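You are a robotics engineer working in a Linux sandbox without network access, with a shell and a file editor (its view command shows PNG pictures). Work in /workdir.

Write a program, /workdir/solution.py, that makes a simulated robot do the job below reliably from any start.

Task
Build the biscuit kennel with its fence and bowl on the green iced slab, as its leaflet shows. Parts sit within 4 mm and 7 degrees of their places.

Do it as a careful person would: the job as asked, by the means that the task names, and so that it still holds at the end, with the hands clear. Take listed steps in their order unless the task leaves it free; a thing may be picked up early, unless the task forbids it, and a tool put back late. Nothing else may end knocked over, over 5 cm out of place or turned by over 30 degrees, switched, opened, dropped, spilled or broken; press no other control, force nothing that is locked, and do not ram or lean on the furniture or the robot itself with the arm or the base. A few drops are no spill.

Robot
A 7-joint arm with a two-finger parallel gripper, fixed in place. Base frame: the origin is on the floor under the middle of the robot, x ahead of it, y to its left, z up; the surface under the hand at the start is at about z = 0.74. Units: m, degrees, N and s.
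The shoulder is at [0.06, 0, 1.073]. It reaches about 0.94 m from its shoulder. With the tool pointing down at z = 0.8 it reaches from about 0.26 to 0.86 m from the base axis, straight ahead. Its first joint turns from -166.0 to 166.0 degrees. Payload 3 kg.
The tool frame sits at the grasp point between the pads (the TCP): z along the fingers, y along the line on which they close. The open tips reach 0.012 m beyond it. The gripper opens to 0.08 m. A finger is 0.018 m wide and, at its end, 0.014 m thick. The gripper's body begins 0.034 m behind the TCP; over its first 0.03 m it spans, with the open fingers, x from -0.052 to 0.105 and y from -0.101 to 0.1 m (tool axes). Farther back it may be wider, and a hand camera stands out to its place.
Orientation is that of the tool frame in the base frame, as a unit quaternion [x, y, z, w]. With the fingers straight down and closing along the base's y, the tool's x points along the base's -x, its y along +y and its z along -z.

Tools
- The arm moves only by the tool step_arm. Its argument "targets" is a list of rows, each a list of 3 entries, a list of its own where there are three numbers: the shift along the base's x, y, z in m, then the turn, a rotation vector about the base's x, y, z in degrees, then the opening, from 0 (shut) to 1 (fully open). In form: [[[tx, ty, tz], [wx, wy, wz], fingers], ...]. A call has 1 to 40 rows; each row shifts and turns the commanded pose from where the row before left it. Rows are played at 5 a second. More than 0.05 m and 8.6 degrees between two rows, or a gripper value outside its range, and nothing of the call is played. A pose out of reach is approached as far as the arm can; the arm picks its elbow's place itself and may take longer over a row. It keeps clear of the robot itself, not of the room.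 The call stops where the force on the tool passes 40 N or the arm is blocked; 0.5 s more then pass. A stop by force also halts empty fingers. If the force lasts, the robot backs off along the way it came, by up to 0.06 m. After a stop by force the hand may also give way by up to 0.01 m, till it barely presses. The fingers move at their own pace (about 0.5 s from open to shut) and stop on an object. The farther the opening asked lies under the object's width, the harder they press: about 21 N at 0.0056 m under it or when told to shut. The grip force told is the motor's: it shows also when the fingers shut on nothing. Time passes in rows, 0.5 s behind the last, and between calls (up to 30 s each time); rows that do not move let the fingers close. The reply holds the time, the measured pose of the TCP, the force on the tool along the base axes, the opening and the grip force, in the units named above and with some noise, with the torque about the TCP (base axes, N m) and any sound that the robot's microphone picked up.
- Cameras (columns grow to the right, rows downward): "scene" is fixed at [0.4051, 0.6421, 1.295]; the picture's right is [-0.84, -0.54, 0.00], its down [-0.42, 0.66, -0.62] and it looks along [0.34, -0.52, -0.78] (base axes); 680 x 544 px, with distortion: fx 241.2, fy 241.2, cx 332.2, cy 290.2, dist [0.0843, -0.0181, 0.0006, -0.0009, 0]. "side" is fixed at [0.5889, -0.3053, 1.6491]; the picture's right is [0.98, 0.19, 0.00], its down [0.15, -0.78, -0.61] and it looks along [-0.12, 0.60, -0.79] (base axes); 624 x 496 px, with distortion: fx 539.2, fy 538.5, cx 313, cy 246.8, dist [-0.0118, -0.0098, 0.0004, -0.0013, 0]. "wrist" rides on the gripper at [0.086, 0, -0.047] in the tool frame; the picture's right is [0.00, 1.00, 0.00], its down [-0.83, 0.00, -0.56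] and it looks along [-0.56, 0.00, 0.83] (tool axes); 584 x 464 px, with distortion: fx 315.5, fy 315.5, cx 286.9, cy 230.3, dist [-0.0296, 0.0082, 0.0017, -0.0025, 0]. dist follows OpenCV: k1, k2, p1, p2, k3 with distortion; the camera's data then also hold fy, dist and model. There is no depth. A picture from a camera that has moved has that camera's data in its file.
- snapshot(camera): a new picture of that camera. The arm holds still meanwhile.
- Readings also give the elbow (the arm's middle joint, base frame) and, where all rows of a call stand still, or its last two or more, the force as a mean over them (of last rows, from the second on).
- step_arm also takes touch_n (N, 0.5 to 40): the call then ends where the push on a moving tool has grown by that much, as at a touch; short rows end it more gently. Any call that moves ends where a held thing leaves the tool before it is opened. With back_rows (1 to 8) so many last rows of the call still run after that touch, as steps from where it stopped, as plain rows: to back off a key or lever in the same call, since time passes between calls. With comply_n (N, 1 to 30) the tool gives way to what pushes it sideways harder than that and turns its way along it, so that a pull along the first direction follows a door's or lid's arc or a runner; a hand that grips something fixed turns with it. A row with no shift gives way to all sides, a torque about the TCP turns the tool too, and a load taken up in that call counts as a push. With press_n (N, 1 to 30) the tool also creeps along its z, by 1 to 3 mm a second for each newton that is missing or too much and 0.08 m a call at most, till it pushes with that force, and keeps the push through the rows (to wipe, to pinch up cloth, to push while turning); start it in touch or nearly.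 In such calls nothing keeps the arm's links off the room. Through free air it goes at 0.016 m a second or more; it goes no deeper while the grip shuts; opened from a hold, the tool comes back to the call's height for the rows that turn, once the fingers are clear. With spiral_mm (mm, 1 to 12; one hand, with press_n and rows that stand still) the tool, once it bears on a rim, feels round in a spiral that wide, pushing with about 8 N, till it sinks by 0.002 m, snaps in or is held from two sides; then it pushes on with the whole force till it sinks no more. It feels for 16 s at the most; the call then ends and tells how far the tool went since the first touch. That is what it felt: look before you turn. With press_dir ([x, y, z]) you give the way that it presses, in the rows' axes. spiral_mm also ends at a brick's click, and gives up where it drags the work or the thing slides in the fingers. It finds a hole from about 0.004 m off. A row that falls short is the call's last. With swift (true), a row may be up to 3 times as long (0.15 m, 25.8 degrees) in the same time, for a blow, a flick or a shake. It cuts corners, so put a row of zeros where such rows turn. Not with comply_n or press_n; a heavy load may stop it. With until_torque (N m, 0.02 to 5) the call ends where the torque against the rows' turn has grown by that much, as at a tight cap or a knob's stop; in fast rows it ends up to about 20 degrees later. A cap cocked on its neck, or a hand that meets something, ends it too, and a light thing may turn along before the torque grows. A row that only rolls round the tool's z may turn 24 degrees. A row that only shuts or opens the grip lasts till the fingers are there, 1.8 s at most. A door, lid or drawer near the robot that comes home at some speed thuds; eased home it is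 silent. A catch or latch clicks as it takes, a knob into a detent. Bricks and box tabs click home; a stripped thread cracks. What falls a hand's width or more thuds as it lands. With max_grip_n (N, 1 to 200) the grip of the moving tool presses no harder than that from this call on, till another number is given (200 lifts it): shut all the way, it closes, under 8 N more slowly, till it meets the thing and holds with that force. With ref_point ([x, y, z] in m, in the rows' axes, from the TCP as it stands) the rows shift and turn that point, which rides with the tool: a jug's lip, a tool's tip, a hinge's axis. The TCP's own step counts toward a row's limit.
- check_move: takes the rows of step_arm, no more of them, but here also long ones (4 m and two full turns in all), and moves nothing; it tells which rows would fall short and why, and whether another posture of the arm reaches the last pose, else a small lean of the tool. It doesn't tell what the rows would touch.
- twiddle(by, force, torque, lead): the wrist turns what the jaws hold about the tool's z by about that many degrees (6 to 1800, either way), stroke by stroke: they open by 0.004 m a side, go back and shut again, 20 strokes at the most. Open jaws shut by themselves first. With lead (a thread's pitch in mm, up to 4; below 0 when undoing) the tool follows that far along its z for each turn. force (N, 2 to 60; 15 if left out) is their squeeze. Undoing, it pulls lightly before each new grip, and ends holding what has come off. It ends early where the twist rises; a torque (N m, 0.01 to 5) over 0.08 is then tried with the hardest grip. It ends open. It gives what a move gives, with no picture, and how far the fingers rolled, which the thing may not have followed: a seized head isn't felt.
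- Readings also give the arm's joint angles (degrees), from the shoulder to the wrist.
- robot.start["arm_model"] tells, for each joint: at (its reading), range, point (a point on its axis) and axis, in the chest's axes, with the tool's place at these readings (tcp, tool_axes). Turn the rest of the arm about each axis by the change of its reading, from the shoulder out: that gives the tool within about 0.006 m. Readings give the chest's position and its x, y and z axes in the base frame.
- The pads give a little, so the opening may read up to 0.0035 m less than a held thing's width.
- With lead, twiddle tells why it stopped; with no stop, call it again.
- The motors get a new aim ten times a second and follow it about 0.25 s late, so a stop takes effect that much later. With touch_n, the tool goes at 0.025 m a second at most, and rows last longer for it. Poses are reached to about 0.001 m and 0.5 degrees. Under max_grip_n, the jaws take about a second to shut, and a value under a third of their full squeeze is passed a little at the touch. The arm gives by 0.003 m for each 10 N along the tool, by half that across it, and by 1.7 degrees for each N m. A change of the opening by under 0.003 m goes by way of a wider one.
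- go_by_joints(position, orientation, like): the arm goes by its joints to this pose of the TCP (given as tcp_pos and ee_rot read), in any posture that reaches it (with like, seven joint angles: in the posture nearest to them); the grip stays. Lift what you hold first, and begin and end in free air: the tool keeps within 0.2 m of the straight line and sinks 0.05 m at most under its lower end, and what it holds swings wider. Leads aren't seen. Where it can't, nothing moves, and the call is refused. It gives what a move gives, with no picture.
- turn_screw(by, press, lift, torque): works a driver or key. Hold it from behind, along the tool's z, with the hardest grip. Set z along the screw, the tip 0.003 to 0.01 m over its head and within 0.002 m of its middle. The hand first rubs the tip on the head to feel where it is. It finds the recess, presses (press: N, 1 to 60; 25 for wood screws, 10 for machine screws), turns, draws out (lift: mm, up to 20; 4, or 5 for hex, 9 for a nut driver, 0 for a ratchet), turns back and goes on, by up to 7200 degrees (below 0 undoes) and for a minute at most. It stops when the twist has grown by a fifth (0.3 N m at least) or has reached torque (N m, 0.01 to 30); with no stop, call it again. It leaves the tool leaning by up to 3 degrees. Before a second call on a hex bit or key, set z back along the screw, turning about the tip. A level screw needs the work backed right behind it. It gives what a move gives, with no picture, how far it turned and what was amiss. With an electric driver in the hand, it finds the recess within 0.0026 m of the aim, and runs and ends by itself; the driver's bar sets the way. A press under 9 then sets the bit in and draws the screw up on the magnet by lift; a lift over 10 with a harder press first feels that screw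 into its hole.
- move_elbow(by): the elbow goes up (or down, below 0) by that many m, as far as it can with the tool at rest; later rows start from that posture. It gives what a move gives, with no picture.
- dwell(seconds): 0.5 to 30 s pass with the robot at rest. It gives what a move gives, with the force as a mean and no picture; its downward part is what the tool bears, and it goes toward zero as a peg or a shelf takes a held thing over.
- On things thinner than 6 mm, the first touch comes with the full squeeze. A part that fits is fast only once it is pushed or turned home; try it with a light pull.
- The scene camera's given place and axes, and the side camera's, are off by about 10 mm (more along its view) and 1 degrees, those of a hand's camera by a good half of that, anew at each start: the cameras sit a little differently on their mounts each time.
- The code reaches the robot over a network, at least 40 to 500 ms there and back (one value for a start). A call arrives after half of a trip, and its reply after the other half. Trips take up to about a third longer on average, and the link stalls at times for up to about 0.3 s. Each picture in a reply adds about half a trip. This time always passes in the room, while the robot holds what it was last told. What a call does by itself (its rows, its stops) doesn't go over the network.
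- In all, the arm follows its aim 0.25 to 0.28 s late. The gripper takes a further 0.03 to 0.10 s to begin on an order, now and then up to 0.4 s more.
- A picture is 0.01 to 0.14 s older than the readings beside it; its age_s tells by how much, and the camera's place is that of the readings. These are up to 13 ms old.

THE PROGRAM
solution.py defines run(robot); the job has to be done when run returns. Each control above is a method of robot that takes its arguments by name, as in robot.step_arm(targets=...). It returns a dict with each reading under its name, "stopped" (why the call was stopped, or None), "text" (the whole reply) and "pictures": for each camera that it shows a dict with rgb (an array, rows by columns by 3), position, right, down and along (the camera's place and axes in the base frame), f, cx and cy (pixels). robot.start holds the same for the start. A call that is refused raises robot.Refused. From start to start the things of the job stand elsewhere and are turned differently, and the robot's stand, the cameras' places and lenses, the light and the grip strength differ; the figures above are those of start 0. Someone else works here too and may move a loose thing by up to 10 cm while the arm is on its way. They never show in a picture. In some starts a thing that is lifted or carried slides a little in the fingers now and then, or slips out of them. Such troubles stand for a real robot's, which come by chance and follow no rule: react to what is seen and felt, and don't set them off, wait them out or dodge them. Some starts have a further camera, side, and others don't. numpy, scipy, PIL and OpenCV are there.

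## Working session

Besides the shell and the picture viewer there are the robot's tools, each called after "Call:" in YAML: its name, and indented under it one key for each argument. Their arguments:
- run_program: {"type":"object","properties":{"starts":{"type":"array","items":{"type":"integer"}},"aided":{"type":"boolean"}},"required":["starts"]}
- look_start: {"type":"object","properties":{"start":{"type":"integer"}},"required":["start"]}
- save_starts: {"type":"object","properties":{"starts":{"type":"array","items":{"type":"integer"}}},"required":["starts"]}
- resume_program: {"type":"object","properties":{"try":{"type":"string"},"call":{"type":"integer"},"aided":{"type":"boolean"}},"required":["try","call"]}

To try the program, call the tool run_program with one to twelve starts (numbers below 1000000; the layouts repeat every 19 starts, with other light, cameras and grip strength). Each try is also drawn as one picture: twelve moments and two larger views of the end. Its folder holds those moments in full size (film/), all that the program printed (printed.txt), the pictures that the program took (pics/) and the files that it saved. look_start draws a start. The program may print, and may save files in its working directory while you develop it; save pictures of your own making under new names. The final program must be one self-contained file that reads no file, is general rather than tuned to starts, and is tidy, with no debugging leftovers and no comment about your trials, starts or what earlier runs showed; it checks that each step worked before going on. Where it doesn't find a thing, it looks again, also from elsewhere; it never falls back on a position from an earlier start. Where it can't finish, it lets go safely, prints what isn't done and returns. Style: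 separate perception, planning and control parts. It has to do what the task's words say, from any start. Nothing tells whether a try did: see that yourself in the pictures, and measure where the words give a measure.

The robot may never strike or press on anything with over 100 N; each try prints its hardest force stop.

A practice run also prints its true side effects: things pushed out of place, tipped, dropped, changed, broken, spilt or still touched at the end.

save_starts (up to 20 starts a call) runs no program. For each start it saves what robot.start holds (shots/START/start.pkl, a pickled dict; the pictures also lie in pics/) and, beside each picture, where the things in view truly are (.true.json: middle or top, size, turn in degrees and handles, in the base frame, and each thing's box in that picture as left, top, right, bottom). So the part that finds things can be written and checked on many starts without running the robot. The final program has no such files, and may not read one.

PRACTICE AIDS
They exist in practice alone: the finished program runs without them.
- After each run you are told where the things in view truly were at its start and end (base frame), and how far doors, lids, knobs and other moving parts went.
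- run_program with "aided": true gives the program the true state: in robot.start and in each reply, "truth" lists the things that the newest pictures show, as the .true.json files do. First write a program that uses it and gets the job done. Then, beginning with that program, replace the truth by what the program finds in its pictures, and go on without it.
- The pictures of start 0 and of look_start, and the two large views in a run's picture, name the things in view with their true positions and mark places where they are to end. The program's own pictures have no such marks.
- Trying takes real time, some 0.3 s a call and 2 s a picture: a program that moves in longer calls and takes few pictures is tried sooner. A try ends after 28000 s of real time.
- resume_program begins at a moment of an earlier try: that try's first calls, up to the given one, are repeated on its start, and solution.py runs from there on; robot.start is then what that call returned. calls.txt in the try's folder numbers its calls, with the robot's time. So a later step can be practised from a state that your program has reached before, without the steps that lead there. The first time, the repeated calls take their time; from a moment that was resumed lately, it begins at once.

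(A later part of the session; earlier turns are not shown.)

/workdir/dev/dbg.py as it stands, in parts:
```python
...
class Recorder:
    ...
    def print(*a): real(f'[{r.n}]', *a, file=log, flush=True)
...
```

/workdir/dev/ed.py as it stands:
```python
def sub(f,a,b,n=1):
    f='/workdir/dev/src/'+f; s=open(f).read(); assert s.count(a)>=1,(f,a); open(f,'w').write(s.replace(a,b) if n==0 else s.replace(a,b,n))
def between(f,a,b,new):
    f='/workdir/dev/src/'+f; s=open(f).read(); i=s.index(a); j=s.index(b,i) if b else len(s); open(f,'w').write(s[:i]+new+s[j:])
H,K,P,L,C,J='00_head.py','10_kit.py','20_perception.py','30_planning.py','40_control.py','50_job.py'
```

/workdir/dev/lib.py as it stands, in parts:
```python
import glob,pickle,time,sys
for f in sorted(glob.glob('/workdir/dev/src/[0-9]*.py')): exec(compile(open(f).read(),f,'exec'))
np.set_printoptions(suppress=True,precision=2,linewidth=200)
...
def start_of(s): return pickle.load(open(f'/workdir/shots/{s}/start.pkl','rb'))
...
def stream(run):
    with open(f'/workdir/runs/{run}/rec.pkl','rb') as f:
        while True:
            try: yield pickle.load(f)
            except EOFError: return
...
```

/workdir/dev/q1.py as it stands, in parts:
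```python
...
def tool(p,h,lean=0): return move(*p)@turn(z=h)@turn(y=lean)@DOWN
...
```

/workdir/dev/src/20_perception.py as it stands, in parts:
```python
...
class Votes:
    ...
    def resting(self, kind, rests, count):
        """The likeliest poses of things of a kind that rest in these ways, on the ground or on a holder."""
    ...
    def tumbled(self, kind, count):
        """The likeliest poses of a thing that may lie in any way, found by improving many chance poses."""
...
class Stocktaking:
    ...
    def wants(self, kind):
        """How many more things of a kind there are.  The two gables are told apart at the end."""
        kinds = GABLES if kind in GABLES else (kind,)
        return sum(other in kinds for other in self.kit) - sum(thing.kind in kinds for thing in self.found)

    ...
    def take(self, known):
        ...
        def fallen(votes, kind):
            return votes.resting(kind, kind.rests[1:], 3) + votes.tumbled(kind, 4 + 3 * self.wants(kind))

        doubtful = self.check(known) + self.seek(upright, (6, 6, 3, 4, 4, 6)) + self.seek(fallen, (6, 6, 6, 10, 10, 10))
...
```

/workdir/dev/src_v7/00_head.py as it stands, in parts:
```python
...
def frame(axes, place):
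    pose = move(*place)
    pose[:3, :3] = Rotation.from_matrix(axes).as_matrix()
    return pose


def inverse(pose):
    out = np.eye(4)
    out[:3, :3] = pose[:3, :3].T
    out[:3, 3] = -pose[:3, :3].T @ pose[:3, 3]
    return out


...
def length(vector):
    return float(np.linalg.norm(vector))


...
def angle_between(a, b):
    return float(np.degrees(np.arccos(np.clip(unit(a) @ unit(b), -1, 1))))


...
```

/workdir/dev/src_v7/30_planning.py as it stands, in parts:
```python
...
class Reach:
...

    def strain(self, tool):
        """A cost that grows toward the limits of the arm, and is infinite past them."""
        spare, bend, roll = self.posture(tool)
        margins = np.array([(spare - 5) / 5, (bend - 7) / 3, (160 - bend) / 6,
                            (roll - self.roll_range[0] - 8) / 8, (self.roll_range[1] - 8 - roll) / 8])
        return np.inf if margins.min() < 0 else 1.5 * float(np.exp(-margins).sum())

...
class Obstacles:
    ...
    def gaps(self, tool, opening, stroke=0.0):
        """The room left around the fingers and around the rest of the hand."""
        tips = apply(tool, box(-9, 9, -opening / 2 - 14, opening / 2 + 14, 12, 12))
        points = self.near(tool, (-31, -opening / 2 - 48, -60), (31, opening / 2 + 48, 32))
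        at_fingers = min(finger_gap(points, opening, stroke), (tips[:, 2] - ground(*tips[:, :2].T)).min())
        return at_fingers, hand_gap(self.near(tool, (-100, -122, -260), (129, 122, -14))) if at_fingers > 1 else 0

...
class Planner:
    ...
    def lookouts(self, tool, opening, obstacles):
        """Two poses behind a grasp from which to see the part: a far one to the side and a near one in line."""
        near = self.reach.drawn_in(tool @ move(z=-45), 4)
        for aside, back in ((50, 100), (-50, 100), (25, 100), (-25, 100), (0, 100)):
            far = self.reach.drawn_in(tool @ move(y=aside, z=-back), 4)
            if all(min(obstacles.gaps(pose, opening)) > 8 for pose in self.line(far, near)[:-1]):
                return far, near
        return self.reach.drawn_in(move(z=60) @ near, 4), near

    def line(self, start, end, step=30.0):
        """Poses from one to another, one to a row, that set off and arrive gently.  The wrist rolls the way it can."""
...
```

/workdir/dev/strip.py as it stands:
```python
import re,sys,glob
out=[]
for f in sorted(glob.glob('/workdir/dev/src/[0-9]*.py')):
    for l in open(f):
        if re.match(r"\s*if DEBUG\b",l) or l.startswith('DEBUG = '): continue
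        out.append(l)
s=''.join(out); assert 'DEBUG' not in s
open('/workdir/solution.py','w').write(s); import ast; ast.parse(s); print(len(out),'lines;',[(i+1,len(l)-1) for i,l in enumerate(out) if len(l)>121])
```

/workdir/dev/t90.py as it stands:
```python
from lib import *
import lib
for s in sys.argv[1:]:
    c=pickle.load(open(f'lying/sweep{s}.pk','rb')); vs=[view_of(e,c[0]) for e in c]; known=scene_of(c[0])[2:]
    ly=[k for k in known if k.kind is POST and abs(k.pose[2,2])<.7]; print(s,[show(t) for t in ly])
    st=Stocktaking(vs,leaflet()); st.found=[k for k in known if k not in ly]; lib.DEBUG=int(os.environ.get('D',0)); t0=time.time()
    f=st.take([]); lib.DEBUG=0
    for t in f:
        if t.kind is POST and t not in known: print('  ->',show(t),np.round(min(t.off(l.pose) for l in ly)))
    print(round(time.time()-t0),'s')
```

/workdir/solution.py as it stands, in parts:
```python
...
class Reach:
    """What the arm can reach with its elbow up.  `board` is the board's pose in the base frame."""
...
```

```bash
cd /workdir/dev; cmp ../solution.py clean_025.py && echo clean; diff -r src src_v7; grep -n "posture(" src/*.py | cut -c1-150; python - <<'E'
from lib import *
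r=Reach(start_of(0)); print(r.upper,r.fore,r.crank,r.ahead,r.aside,start_of(0)['arm_model']['range'])
E
grep -n "held\|touch (\|examine post" ../runs/026_start252/log.txt | sed -n 1,200p | awk -F'[][]' '$2>360' | cut -c1-150 | head -50
```

```text
clean
diff -r src/20_perception.py src_v7/20_perception.py
307,321d306
< def right_way_round(thing, views, others):
<     """A lying post's white peg hardly shows on the white board, so fits with the peg at either end are compared."""
<     if thing.kind is not POST or abs(thing.pose[2, 2]) > 0.7 or not views:
<         return thing
<     body = POST.solids[0].middle
<     x, y, _ = apply(thing.pose, body)
<     flat = move(x, y, ground(x, y) + POST.high[0]) @ turn(z=bearing(thing.pose[:3, 2]))
<     poses = [flat @ turn(z=way + angle) @ ON_SIDE @ move(z=slide - body[2])
<              for way, angle, slide in itertools.product((0, 180), (0, 8, -8), (0, 4, -4))]
<     poses.append(thing.pose @ about(body, OVERTURNED))
<     fits = [settled(refine(Thing(POST, pose), views, others, (3, 3, 1, 2, 2, 6))) for pose in poses]
<     best = max(fits, key=lambda fit: fit.quality)
<     return best if best.quality > max(SURE, judge(thing, views, others) + 0.1) else thing
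< 
< 
546,551d530
<     def tell_post_ends_apart(self):
<         for number, thing in enumerate(self.found):
<             if thing.kind is POST:
<                 others = [BOARD, SLAB] + without(self.found, thing)
<                 self.found[number] = right_way_round(thing, views_of(thing, self.views, others), others)
< 
571d549
<         self.tell_post_ends_apart()
580c558
<     seen = right_way_round(fit((0, 0, 0)), views, others)
---
>     seen = fit((0, 0, 0))
src/30_planning.py:53:    def posture(self, tool):
src/30_planning.py:70:        spare, bend, roll = self.posture(tool)
src/30_planning.py:78:        while self.posture(tool)[0] < spare:
src/30_planning.py:468:            if away < 40 or off_slab(*spot[:2]) < 40 or self.reach.posture(pointing(spot + (0, 0, 20), 90))[0] < 20:
src/30_planning.py:497:                cost += (angle_between(tool[:3, 2], (0, 0, -1)) / 40) ** 2 + abs(self.reach.posture(tool)[2] + 20) / 400
src/30_planning.py:572:        roll = self.reach.posture(end)[2] - self.reach.posture(start)[2]
src/30_planning.py:584:        bends = [self.reach.posture(tool)[1] for tool in [start] + way]
src/50_job.py:340:        if DEBUG and not isinstance(plan, Drag): print(f'{seat.name}: {plan.thing.kind.name} {"to seat" if plan.seat else "PARK " + 
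326.5571925406023 392.7304037122667 12.12233204527379 207.00593000000003 88.04570092213527 [[-164.0, 164.0], [-99.0, 99.0], [-164.0, 164.0], [6.0, 174.0], [-164.0, 164.0], [-33.0, 179.0], [-209.0, 119.0]]
107:[369]      examine post [360.6 -98.1   7.1] yaw 120.6 tilt 90.0 q 1.25 [0.5 2.4]
108:[371]      examine post [360.8 -98.2   7.6] yaw 120.6 tilt 90.0 q 1.36 [0.8 2.4]
110:[382]      held [-0.   0.2 -0.7  0.1 -0.  -0.1] 1.31
111:[385]      touch (0, 0) 7.8 [ 0.8 -0.6  7.8 -0.1 -0.3 -0.2] [ 0.1 -0.8  0.3]
112:[387]      touch (0, 0) -0.8 [ 0.6 -1.6 -0.8  0.6  0.1  0.3] [-0.4  0.6  1.8]
113:[391]      examine post [ 32.3 -13.7  18. ] yaw 135.0 tilt 0.0 q 1.61 [0.7 0. ]
114:[393]      examine post [ 32.  -13.5  18.1] yaw 135.0 tilt 0.0 q 1.56 [0.5 0. ]
117:[395]      examine post [-204.6  -73.7    6.8] yaw 179.7 tilt 90.0 q 1.21 [0.1 0.4]
118:[397]      examine post [-204.7  -74.     6.9] yaw -179.9 tilt 90.0 q 1.31 [0.4 0.7]
120:[405]      held [-0.   0.1 -0.1 -0.2  0.   0.1] 1.43
121:[411]      examine post [-216.2 -147.9    6.9] yaw 30.2 tilt 90.0 q 1.55 [0.5 0.2]
122:[413]      examine post [-216.5 -147.4    6.5] yaw 30.3 tilt 90.0 q 1.44 [0.5 0.3]
124:[416]      examine post [-216.9 -147.6    6.8] yaw -150.6 tilt 90.0 q 0.91 [0.7 0.9]
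125:[418]      examine post [-217.2 -147.8    6.7] yaw -150.6 tilt 90.0 q 0.94 [0.9 0.8]
127:[426]      held [-0.2 -0.3 -0.8  0.1 -0.7  0.1] 0.18
128:[430]      touch (0, 0) 8.5 [ 0.5  1.7  8.5  0.1 -0.1  0.1] [-0.4  0.1  0.7]
129:[432]      touch (0, 0) -1.1 [ 0.  -0.2 -1.1 -0.2  0.   0.1] [-0.8  0.1  0.5]
130:[436]      examine post [112.2 -13.2  18.1] yaw 165.0 tilt 0.0 q 0.64 [0.3 0. ]
131:[438]      examine post [112.3 -13.3  18.3] yaw 165.0 tilt 0.0 q 0.93 [0.5 0. ]
135:[451]      examine post [  82.4 -122.     7.1] yaw -29.9 tilt 90.0 q 1.13 [1.2 0.2]
136:[453]      examine post [  83.  -122.2    7.8] yaw 150.2 tilt 90.0 q 1.26 [1.1 0.3]
138:[464]      held [ 0.1 -0.1 -0.4  0.1  0.2 -0.1] 1.63
139:[467]      touch (0, 0) 8.9 [-0.6 -0.8  8.9  0.1  0.   0. ] [ 1.6 -0.2  0.6]
140:[469]      touch (0, 0) -0.4 [ 0.1 -1.5 -0.4  0.   0.3 -0.1] [2.4 0.7 1.9]
142:[473]      examine post [112.4  34.5  18. ] yaw 165.0 tilt 0.0 q 1.17 [0.6 0. ]
143:[475]      examine post [112.1  34.6  18.1] yaw 165.0 tilt 0.0 q 1.23 [0.5 0. ]
146:[478]      examine post [ 206.1 -133.3    7.7] yaw 179.8 tilt 90.0 q 1.31 [0.9 0.3]
147:[480]      examine post [ 206.2 -133.3    7.9] yaw -0.0 tilt 90.0 q 1.30 [1.  0.1]
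149:[490]      held [ 0.2  0.   0.1 -0.2  0.3  0.1] 1.16
150:[493]      touch (0, 0) 8.5 [0.8 0.  8.5 0.1 0.1 0.4] [ 0.2 -1.6  0.1]
151:[495]      touch (0, 0) -0.3 [ 0.1 -1.7 -0.3  0.3 -0.1  0.3] [0.8 0.2 0.3]
152:[499]      examine post [111.7 114.3  18.1] yaw 120.0 tilt 0.0 q 1.23 [0.8 0. ]
154:[501]      examine post [112.  113.8  18.1] yaw 120.0 tilt 0.0 q 1.41 [1.2 0. ]
160:[514]      held [-0.   0.9 -0.8 -0.   0.5 -0. ] 1.11
161:[519]      touch (0, 0) 0.8 [ 0.3 -0.1  0.8 -0.1 -0.  -0.1] [0.6 0.4 1. ]
170:[538]      held [-0.  -0.4 -0.2 -0.   0.5 -0.1] 1.21
171:[542]      touch (0, 0) 14.4 [-0.5  0.9 14.4 -0.2 -0.1 -0.1] [ 0.1  0.6 -0.8]
172:[544]      touch (0, 0) 0.1 [ 0.1 -0.2  0.1  0.1 -0.5 -0.1] [-0.4  0.5  1.2]
```

```bash
cd /workdir/dev; python - <<'E'
from ed import *
sub(L,'''    def strain(self, tool):
''','''    def cramped(self, tool):
        """Whether the arm would have to fold up against the robot, or to turn its wrist over."""
        along = tool[:3, 2]
        hub = tool[:3, 3] - self.ahead * along - self.shoulder
        folded = length(hub) - self.aside < 0.3 * (self.upper + self.fore)
        return folded or angle_between(np.cross(hub, along), (-hub[1], hub[0], 0)) > 70

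    def strain(self, tool):
''')
sub(L,'''        return np.inf if margins.min() < 0 else 1.5''','''        return np.inf if margins.min() < 0 or self.cramped(tool) else 1.5''')
sub(L,'''            if all(min(obstacles.gaps(pose, opening)) > 8 for pose in self.line(far, near)[:-1]):
''','''            way = self.line(far, near)[:-1]
            if not self.reach.cramped(far) and all(min(obstacles.gaps(pose, opening)) > 8 for pose in way):
''')
sub(P,'''            return votes.resting(kind, kind.rests[1:], 3) + votes.tumbled(kind, 4 + 3 * self.wants(kind))
''','''            count = self.wants(kind)
            return votes.resting(kind, kind.rests[1:], 3 * count) + votes.tumbled(kind, 4 + 3 * count)
''')
E
cat > t91.py <<'E'
from lib import *
def tcp(r): return frame(Rotation.from_quat(r['ee_rot']).as_matrix(),np.array(r['tcp_pos'])*1000)
n=Counter(); hubs=[]
for d in sorted(glob.glob('/workdir/runs/02[2346]_*/rec.pkl')):
    d=d.split('/')[3]
    for e in stream(d):
        r=e['reply']
        if e['call']=='start': reach=Reach(r); continue
        if e['call']!='step_arm': continue
        reach.board=e['board']; P=inverse(e['board'])@tcp(r); plain=d[:3]!='026' or 'build' in e['tag']
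        n[plain,'out of reach' in r['text'],bool(reach.cramped(P))]+=1
        if plain: hubs.append(length(P[:3,3]-reach.ahead*P[:3,2]-reach.shoulder)-reach.aside)
print('(plain, fell short, cramped)',n,min(hubs),0.3*(reach.upper+reach.fore))
E
(python t91.py > o1.txt & python t90.py 248 251 252 > o2.txt; wait); cat o1.txt o2.txt | cut -c1-250; cat t50.py
```

```text
(plain, fell short, cramped) Counter({(True, False, False): 9487, (False, False, False): 767, (False, False, True): 41, (False, True, True): 38, (False, True, False): 1}) 303.2867653931675 215.77841766227095
248 ['post          at [ 333.7 -108.1    7.1] yaw 0.5 z [1.   0.01 0.  ] q 1.00', 'post          at [ 104.6 -154.6    6.5] yaw -120.4 z [ 0.51  0.86 -0.  ] q 1.00', 'post          at [366.5 -20.1   7.2] yaw -60.2 z [ 0.5  -0.87  0.  ] q 1.00']
  -> post          at [ 103.9 -154.7    5.7] yaw -120.7 z [ 0.51  0.86 -0.  ] q 1.14 [1. 0.]
  -> post          at [365.9 -20.    6.5] yaw -59.1 z [ 0.51 -0.86  0.  ] q 1.02 [1. 1.]
15 s
251 ['post          at [362.2 -97.7   7.3] yaw -60.5 z [ 0.49 -0.87  0.  ] q 1.00', 'post          at [145.6 -75.4   7. ] yaw -0.3 z [-1.  0. -0.] q 1.00']
  -> post          at [361.4 -98.2   6.9] yaw -58.8 z [ 0.52 -0.86  0.  ] q 0.99 [0. 2.]
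  -> post          at [147.2 -74.8   6.7] yaw -180.0 z [-1. -0.  0.] q 0.95 [2. 0.]
13 s
252 ['post          at [  83.  -122.3    6.8] yaw 150.1 z [ 0.87 -0.5  -0.  ] q 1.00', 'post          at [360.9 -98.4   7.1] yaw 120.5 z [ 0.51 -0.86 -0.  ] q 1.00', 'post          at [-205.   -74.     6.7] yaw -0.0 z [ 1. -0.  0.] q 1.00', 'post    
  -> post          at [-204.5  -73.5    6.8] yaw 179.5 z [ 1.   -0.01 -0.  ] q 1.18 [1. 0.]
  -> post          at [ 203.8 -134.3    7.9] yaw -0.8 z [-1.    0.01 -0.  ] q 1.08 [2. 1.]
  -> post          at [  83.  -122.3    7. ] yaw -29.6 z [ 0.87 -0.49  0.  ] q 1.07 [0. 0.]
  -> post          at [360.8 -98.7   6.5] yaw -58.0 z [ 0.53 -0.85  0.  ] q 0.91 [1. 2.]
17 s
from lib import *
import lib
# planner on made-up drops
def sim(s,k,thing_at,verbose=False):
    R=Reach(start_of(s)); R.board=board_of(s); P=Planner(R); loose=layout(s); seats=leaflet(); things=list(loose)
    for seat in seats[:k+1]:
        c=sorted([t for t in things if t.kind is seat.kind and not any(q.takes(t) for q in seats)],key=lambda t:t.off(seat.pose)[0])
        if not c: return None
        things.remove(c[0]); src=c[0]
        if seat is not seats[k]: things.append(Thing(seat.kind,seat.pose))
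    t=thing_at(src,seats[k],things)
    if t is None: return None
    things.append(t); moves=[]; at=t.middle.round(); up=t.pose[2,:3].round(1); hh=bearing(t.pose[:3,2] if t.kind.round else t.pose[:3,0]); t0=time.time()
    last=max(i for i,q in enumerate(seats) if q.kind is t.kind)
    for n in range(int(os.environ.get('N',24))):
        empty=[q for q in seats if not any(map(q.takes,things))]
        if not empty or seats.index(empty[0])>last: break
        if not spare_parts(empty[0],seats,things) or any(q.takes(t) for q in seats): break
        pl=P.next_transfer(empty[0],seats,things)
        if pl is None: moves.append('NONE'); break
        if isinstance(pl,Drag): moves.append('DRAG'); pl.thing.pose=pl.path[-1]; continue
        P.drags=0
        pl.thing.pose=move(z=-pl.seat.drop if pl.seat else 0)@pl.place
        if pl.seat: pl.thing.pose=pl.seat.pose
        elif pl.thing.kind in (RAIL,BOWL,ROOF) and 0.2<pl.place[2,2]<0.87: pl.thing.pose=lying(pl.thing.kind,UPRIGHT,*pl.thing.middle[:2],bearing(pl.place[:3,0]))[0].pose
        if os.environ.get('V'): print('    ',pl.thing.kind.name,pl.thing.middle.round(),pl.thing.pose[:3,2].round(1),[(round(split_turn(T)[0]),round(length(split_turn(T)[1]))) for T in (pl.place@pl.hold.pose,)],pl.hold.width,flush=True)
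        moves.append(('*' if pl.thing is t else '')+pl.thing.kind.name.split()[-1]+('>S' if pl.seat else '>p')+f'{pl.cost:.0f}')
    else: moves.append('LOOP')
    print(s,seats[k].name,at,up,'h%.0f'%hh,' '.join(moves),f'{time.time()-t0:.0f}s',flush=True)
def lying(kind,rest,x,y,h):
    p=move(x,y,0)@turn(z=h)@rest@move(*-kind.middle); c=apply(p,kind.corners); g=ground(*c[:,:2].T)
    return Thing(kind,move(z=g.max()-c[:,2].min())@p),g.min()==g.max()
def random_drop(rng,onslab):
    def f(src,seat,things):
        ob=Obstacles(things)
        for _ in range(300):
            u=rng.uniform(0.2,1.1); xy=src.middle[:2]*(1-u)+seat.pose[:2,3]*u+rng.normal(size=2)*45
            if onslab and off_slab(*xy)>40: continue
            rests=seat.kind.rests[:1] if seat.kind in (ROOF,STICK) else seat.kind.rests[1:]+seat.kind.rests[:1]*(seat.kind in (BOWL,RAIL))*2
            t,flat=lying(seat.kind,rests[rng.integers(len(rests))],*xy,rng.uniform(0,360))
            if flat and xy[1]>-190 and ob.gap(Thing(t.kind,move(z=2.5)@t.pose))>1: return t
    return f
if __name__=='__main__':
    if sys.argv[1]=='x':
        sim(81%19,11,lambda *a:lying(POST,ON_SIDE,88,29,30)[0])
        sim(81%19,11,lambda *a:lying(POST,ON_SIDE,75,20,120)[0])
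        sim(86%19,6,lambda *a:lying(STICK,ON_SIDE,24,50,90)[0])
        c=pickle.load(open('cases/015_start86_0277.pkl','rb')); f=Stocktaking([view_of(e,c[0]) for e in c],leaflet()).take(scene_of(c[0])[2:])
        sim(86%19,6,lambda *a:[t for t in f if t.kind is STICK][0])
    elif sys.argv[1].endswith('.pkl'):
        for f in sys.argv[1:]:
            s,k,pose=pickle.load(open(f,'rb')); print(f[5:-4],end=' '); sim(s,k,lambda src,seat,th:Thing(seat.kind,pose))
    else:
        rng=np.random.default_rng(int(sys.argv[1]))
        for i in range(int(sys.argv[2])): sim(int(rng.integers(19)),int(rng.integers(14)),random_drop(rng,True))
```

```bash
cd /workdir/dev; (timeout 420 python t45.py cases/*.pkl > t45_new.txt & timeout 420 python t50.py 7 80 > t50_new.txt; wait); wc -l t45_new.txt; echo NEW; grep "MISS\|FALSE" t45_new.txt | cut -c1-220; ls -t t45_*.txt; for f in t45_a.txt t45_b.txt t45_after.txt; do echo $f; grep "MISS\|FALSE" $f | cut -c1-220; done; wc -l t50_new.txt; grep "NONE\|LOOP" t50_new.txt; grep post t50_new.txt | head -20
```

```text
33 t45_new.txt
NEW
015_start82_0391 14 44s  closed gable[-36 100  66]t0: MISS doorway gable[-37  20  66]t0: d0.5 t0 q0.53 side wall[ 3 59 47]t0: MISS side wall[-77  60  47]t0: MISS roof[-73  61 105]t35: d1.5 t35 q0.69 FALSE side wall[-90  
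015_start82_0420 13 35s  closed gable[-36 100  66]t0: MISS side wall[ 3 59 47]t0: MISS side wall[-77  60  47]t0: MISS roof[-73  61 105]t35: d1.3 t35 q0.69 FALSE closed gable[-337 -221   41] q0.52
015_start82_0521 14 30s  closed gable[-37 112  65]t15: d11.7 t0 q1.00 doorway gable[-186   19   48]t16: d6.5 t0 q0.50 side wall[-142  -20   42]t13: d1.3 t13 q0.82 side wall[-143   61   42]t13: MISS roof[-172  121   20]t8
015_start82_0538 14 33s  closed gable[-37 112  65]t15: d0.9 t15 q0.79 doorway gable[-186   19   48]t16: MISS side wall[-143   61   42]t13: MISS FALSE doorway gable[-222  -22   49] q0.56 FALSE side wall[-366 -179   29] q0
015_start84_0092 14 7s  doorway gable[-50  20  68]t0: d0.5 t0 q1.03 FALSE roof[398 210  36] q0.35
t45_new.txt
t45_after.txt
t45_a.txt
t45_b.txt
t45_before.txt
t45_a.txt
015_start82_0391 14 75s  closed gable[-36 100  66]t0: MISS doorway gable[-37  20  66]t0: MISS side wall[ 3 59 47]t0: MISS side wall[-77  60  47]t0: MISS roof[-73  61 105]t35: d1.5 t35 q0.69 FALSE side wall[-90  61  49] q
015_start82_0420 13 59s  closed gable[-36 100  66]t0: MISS side wall[ 3 59 47]t0: MISS side wall[-77  60  47]t0: MISS roof[-73  61 105]t35: d1.3 t35 q0.69 FALSE closed gable[-337 -221   41] q0.52
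015_start82_0521 14 53s  closed gable[-37 112  65]t15: d11.7 t0 q1.00 doorway gable[-186   19   48]t16: d6.5 t0 q0.50 side wall[-142  -20   42]t13: d1.3 t13 q0.79 side wall[-143   61   42]t13: MISS roof[-172  121   20]t8
015_start82_0538 13 52s  closed gable[-37 112  65]t15: d0.9 t15 q0.79 doorway gable[-186   19   48]t16: MISS side wall[-143   61   42]t13: MISS FALSE doorway gable[-222  -22   49] q0.56
t45_b.txt
t45_after.txt
015_start82_0391 14  closed gable[-36 100  66]t0: MISS doorway gable[-37  20  66]t0: MISS side wall[ 3 59 47]t0: MISS side wall[-77  60  47]t0: MISS roof[-73  61 105]t35: d1.5 t35 q0.69 FALSE side wall[-90  61  49] q0.50
015_start82_0420 13  closed gable[-36 100  66]t0: MISS side wall[ 3 59 47]t0: MISS side wall[-77  60  47]t0: MISS roof[-73  61 105]t35: d1.3 t35 q0.69 FALSE closed gable[-337 -221   41] q0.52
015_start82_0521 14  closed gable[-37 112  65]t15: d11.7 t0 q1.00 doorway gable[-186   19   48]t16: d6.5 t0 q0.50 side wall[-142  -20   42]t13: d1.3 t13 q0.79 side wall[-143   61   42]t13: MISS roof[-172  121   20]t8: d1
015_start82_0538 13  closed gable[-37 112  65]t15: d0.9 t15 q0.79 doorway gable[-186   19   48]t16: MISS side wall[-143   61   42]t13: MISS FALSE doorway gable[-222  -22   49] q0.56
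26 t50_new.txt
17 post 1 [32. 49. 25.] [-1.  0.  0.] h-73 DRAG DRAG *post>S11 9s
17 post 4 [50. 29. 25.] [-1.  0.  0.] h156 DRAG *post>p19 *post>S11 17s
4 post 4 [61. 38. 25.] [-1.  0.  0.] h31 DRAG DRAG *post>p20 *post>S11 22s
14 post 1 [ 34. -62.   7.] [-1.  0.  0.] h-156 post>S4 post>S3 post>S3 DRAG *post>p15 *post>S9 26s
16 post 1 [51.  7. 25.] [-1.  0.  0.] h-44 *post>p21 post>S4 post>S3 *post>S9 17s
3 post 1 [49. 24. 25.] [-1.  0.  0.] h-71 DRAG *post>S11 4s
15 post 3 [28. 55. 25.] [-1.  0.  0.] h-82 post>p3 DRAG *post>p19 post>S3 *post>S10 48s
12 post 3 [169. -53.   7.] [-1.  0.  0.] h-172 post>S3 *post>p15 *post>S12 17s
14 post 3 [64. 29. 25.] [-1.  0.  0.] h-130 DRAG *post>p19 *post>S10 20s
10 post 2 [145. -42.   7.] [-1.  0.  0.] h38 post>S3 post>S3 *post>p18 *post>p11 *post>S5 18s
12 post 4 [95. 63. 25.] [-1.  0.  0.] h-105 DRAG *post>p17 *post>S11 15s
4 post 4 [ 41. 116.  25.] [-1.  0.  0.] h-20 post>p3 post>p3 post>p4 bowl>p6 stick>p5 roof>p6 roof>p6 wall>p3 wall>p3 gable>p3 *post>p17 gable>S1 wall>S1 wall>S1 roof>S4 roof>S4 stick>S3 bowl>S4 post>S4 post>S3 post>S3 *post>S4 76s
```

```bash
cd /workdir/dev; for v in v6 v7; do mkdir -p /tmp/$v; sed "s#/workdir/dev/src/#/workdir/dev/src_$v/#" lib.py > /tmp/$v/lib.py; cp t45.py /tmp/$v/; (cd /tmp/$v; echo $v $(python t45.py /workdir/dev/cases/015_start84_0092.pkl /workdir/dev/cases/015_start82_0538.pkl)) & done; wait; D=2 python t45.py cases/015_start84_0092.pkl | grep -i roof; grep 84_0092 t45_*.txt
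```

```text
v6 015_start84_0092 14 8s doorway gable[-50 20 68]t0: d0.5 t0 q1.02 FALSE roof[398 210 36] q0.35 015_start82_0538 13 33s closed gable[-37 112 65]t15: d0.9 t15 q0.79 doorway gable[-186 19 48]t16: MISS side wall[-143 61 42]t13: MISS FALSE doorway gable[-222 -22 49] q0.56
v7 015_start84_0092 14 8s doorway gable[-50 20 68]t0: d0.5 t0 q1.03 FALSE roof[398 210 36] q0.35 015_start82_0538 14 34s closed gable[-37 112 65]t15: d0.9 t15 q0.79 doorway gable[-186 19 48]t16: MISS side wall[-143 61 42]t13: MISS FALSE doorway gable[-222 -22 49] q0.56 FALSE side wall[-366 -179 29] q0.35
    1.0 roof          at [321.8  85.4  -0.8] yaw 179.9 z [0. 0. 1.] q 0.43 True
    1.0 roof          at [215.4  84.8   0.2] yaw 179.8 z [0. 0. 1.] q 0.76 True
    0.3 roof          at [306.7  85.    6.5] yaw 179.7 z [ 0. -0.  1.] q 0.14 False
    0.2 roof          at [ 419.7 -183.4   -2.3] yaw 129.5 z [ 0. -0.  1.] q 0.03 False
    0.19 roof          at [ 458.2 -178.    -2.5] yaw 136.1 z [-0. -0.  1.] q 0.04 False
    0.18 roof          at [305.9  46.4   5.7] yaw 9.0 z [ 0.03 -0.04  1.  ] q 0.08 False
    0.18 roof          at [318.3 117.7  -1.3] yaw 8.1 z [ 0.08 -0.05  1.  ] q 0.06 False
    0.18 roof          at [334.   69.2   0.2] yaw 162.6 z [ 0. -0.  1.] q 0.07 True
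    0.43 roof          at [314.9  81.1   4.5] yaw 175.8 z [-0.14 -0.02 -0.99] q 0.32 False
    0.37 roof          at [303.8  81.6   9.2] yaw -60.8 z [-0.18 -0.04 -0.98] q 0.10 False
    0.36 roof          at [281.7  37.7  14.8] yaw 74.9 z [-0.16 -0.42 -0.89] q 0.03 False
    0.34 roof          at [475.3 168.5  57.7] yaw -95.7 z [ 0.99 -0.1   0.05] q 0.22 False
    0.34 roof          at [286.2  30.8  33.7] yaw 169.8 z [-0.06 -1.   -0.02] q 0.06 True
    0.34 roof          at [400.  198.2  38.1] yaw 31.6 z [-0.15  0.97 -0.16] q 0.35 False
    0.34 roof          at [275.1  49.4  23.5] yaw -69.7 z [ 0.43 -0.01  0.9 ] q 0.17 False
    0.3 roof          at [269.2  31.   21.5] yaw 75.8 z [-0.18 -0.47 -0.86] q 0.06 True
    0.29 roof          at [ 373.  -188.7   13.5] yaw -79.4 z [-0.09  0.49 -0.87] q 0.02 True
    0.28 roof          at [ 333.8 -185.4   20.6] yaw -78.5 z [-0.07  0.47 -0.88] q 0.05 False
    1.0 roof          at [-77.8  59.8  96.7] yaw 0.7 z [-0.59 -0.    0.81] q 0.03 True
    1.0 roof          at [-21.9  61.9  97.7] yaw 0.4 z [0.56 0.03 0.83] q 0.02 True
015_start84_0092 14 6s  doorway gable[-50  20  68]t0: d0.5 t0 q1.03 FALSE roof[398 210  36] q0.35
t45_after.txt:015_start84_0092 13  doorway gable[-50  20  68]t0: d0.5 t0 q1.02
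t45_b.txt:015_start84_0092 13 12s  doorway gable[-50  20  68]t0: d0.5 t0 q1.02
t45_before.txt:015_start84_0092 13 13s  doorway gable[-50  20  68]t0: d0.5 t0 q1.02
t45_new.txt:015_start84_0092 14 7s  doorway gable[-50  20  68]t0: d0.5 t0 q1.03 FALSE roof[398 210  36] q0.35
```

```bash
cd /workdir/dev; rm -rf src_v8; cp -r src src_v8; python strip.py; python lint.py; cp ../solution.py clean_027.py; grep -n "DEBUG\|show(\|open(\|pickle\|truth" ../solution.py; awk 'length>120' ../solution.py | wc -l; diff clean_025.py ../solution.py; ls ../runs | tail -2
```

```text
2182 lines; []
undefined x top
unused ['run', '__post_init__']
attrs? ['as_matrix', 'as_rotvec', 'equations', 'go_by_joints', 'step_arm', 'move_elbow', 'Refused', 'snapshot']
0
675a676,690
> def right_way_round(thing, views, others):
>     """A lying post's white peg hardly shows on the white board, so fits with the peg at either end are compared."""
>     if thing.kind is not POST or abs(thing.pose[2, 2]) > 0.7 or not views:
>         return thing
>     body = POST.solids[0].middle
>     x, y, _ = apply(thing.pose, body)
>     flat = move(x, y, ground(x, y) + POST.high[0]) @ turn(z=bearing(thing.pose[:3, 2]))
>     poses = [flat @ turn(z=way + angle) @ ON_SIDE @ move(z=slide - body[2])
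>              for way, angle, slide in itertools.product((0, 180), (0, 8, -8), (0, 4, -4))]
>     poses.append(thing.pose @ about(body, OVERTURNED))
>     fits = [settled(refine(Thing(POST, pose), views, others, (3, 3, 1, 2, 2, 6))) for pose in poses]
>     best = max(fits, key=lambda fit: fit.quality)
>     return best if best.quality > max(SURE, judge(thing, views, others) + 0.1) else thing
> 
> 
897a913,918
>     def tell_post_ends_apart(self):
>         for number, thing in enumerate(self.found):
>             if thing.kind is POST:
>                 others = [BOARD, SLAB] + without(self.found, thing)
>                 self.found[number] = right_way_round(thing, views_of(thing, self.views, others), others)
> 
907c928,929
<             return votes.resting(kind, kind.rests[1:], 3) + votes.tumbled(kind, 4 + 3 * self.wants(kind))
---
>             count = self.wants(kind)
>             return votes.resting(kind, kind.rests[1:], 3 * count) + votes.tumbled(kind, 4 + 3 * count)
916a939
>         self.tell_post_ends_apart()
925c948
<     seen = fit((0, 0, 0))
---
>     seen = right_way_round(fit((0, 0, 0)), views, others)
1102a1126,1132
>     def cramped(self, tool):
>         """Whether the arm would have to fold up against the robot, or to turn its wrist over."""
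>         along = tool[:3, 2]
>         hub = tool[:3, 3] - self.ahead * along - self.shoulder
>         folded = length(hub) - self.aside < 0.3 * (self.upper + self.fore)
>         return folded or angle_between(np.cross(hub, along), (-hub[1], hub[0], 0)) > 70
> 
1108c1138
<         return np.inf if margins.min() < 0 else 1.5 * float(np.exp(-margins).sum())
---
>         return np.inf if margins.min() < 0 or self.cramped(tool) else 1.5 * float(np.exp(-margins).sum())
1599c1629,1630
<             if all(min(obstacles.gaps(pose, opening)) > 8 for pose in self.line(far, near)[:-1]):
---
>             way = self.line(far, near)[:-1]
>             if not self.reach.cramped(far) and all(min(obstacles.gaps(pose, opening)) > 8 for pose in way):
026_start252
026_start253
```

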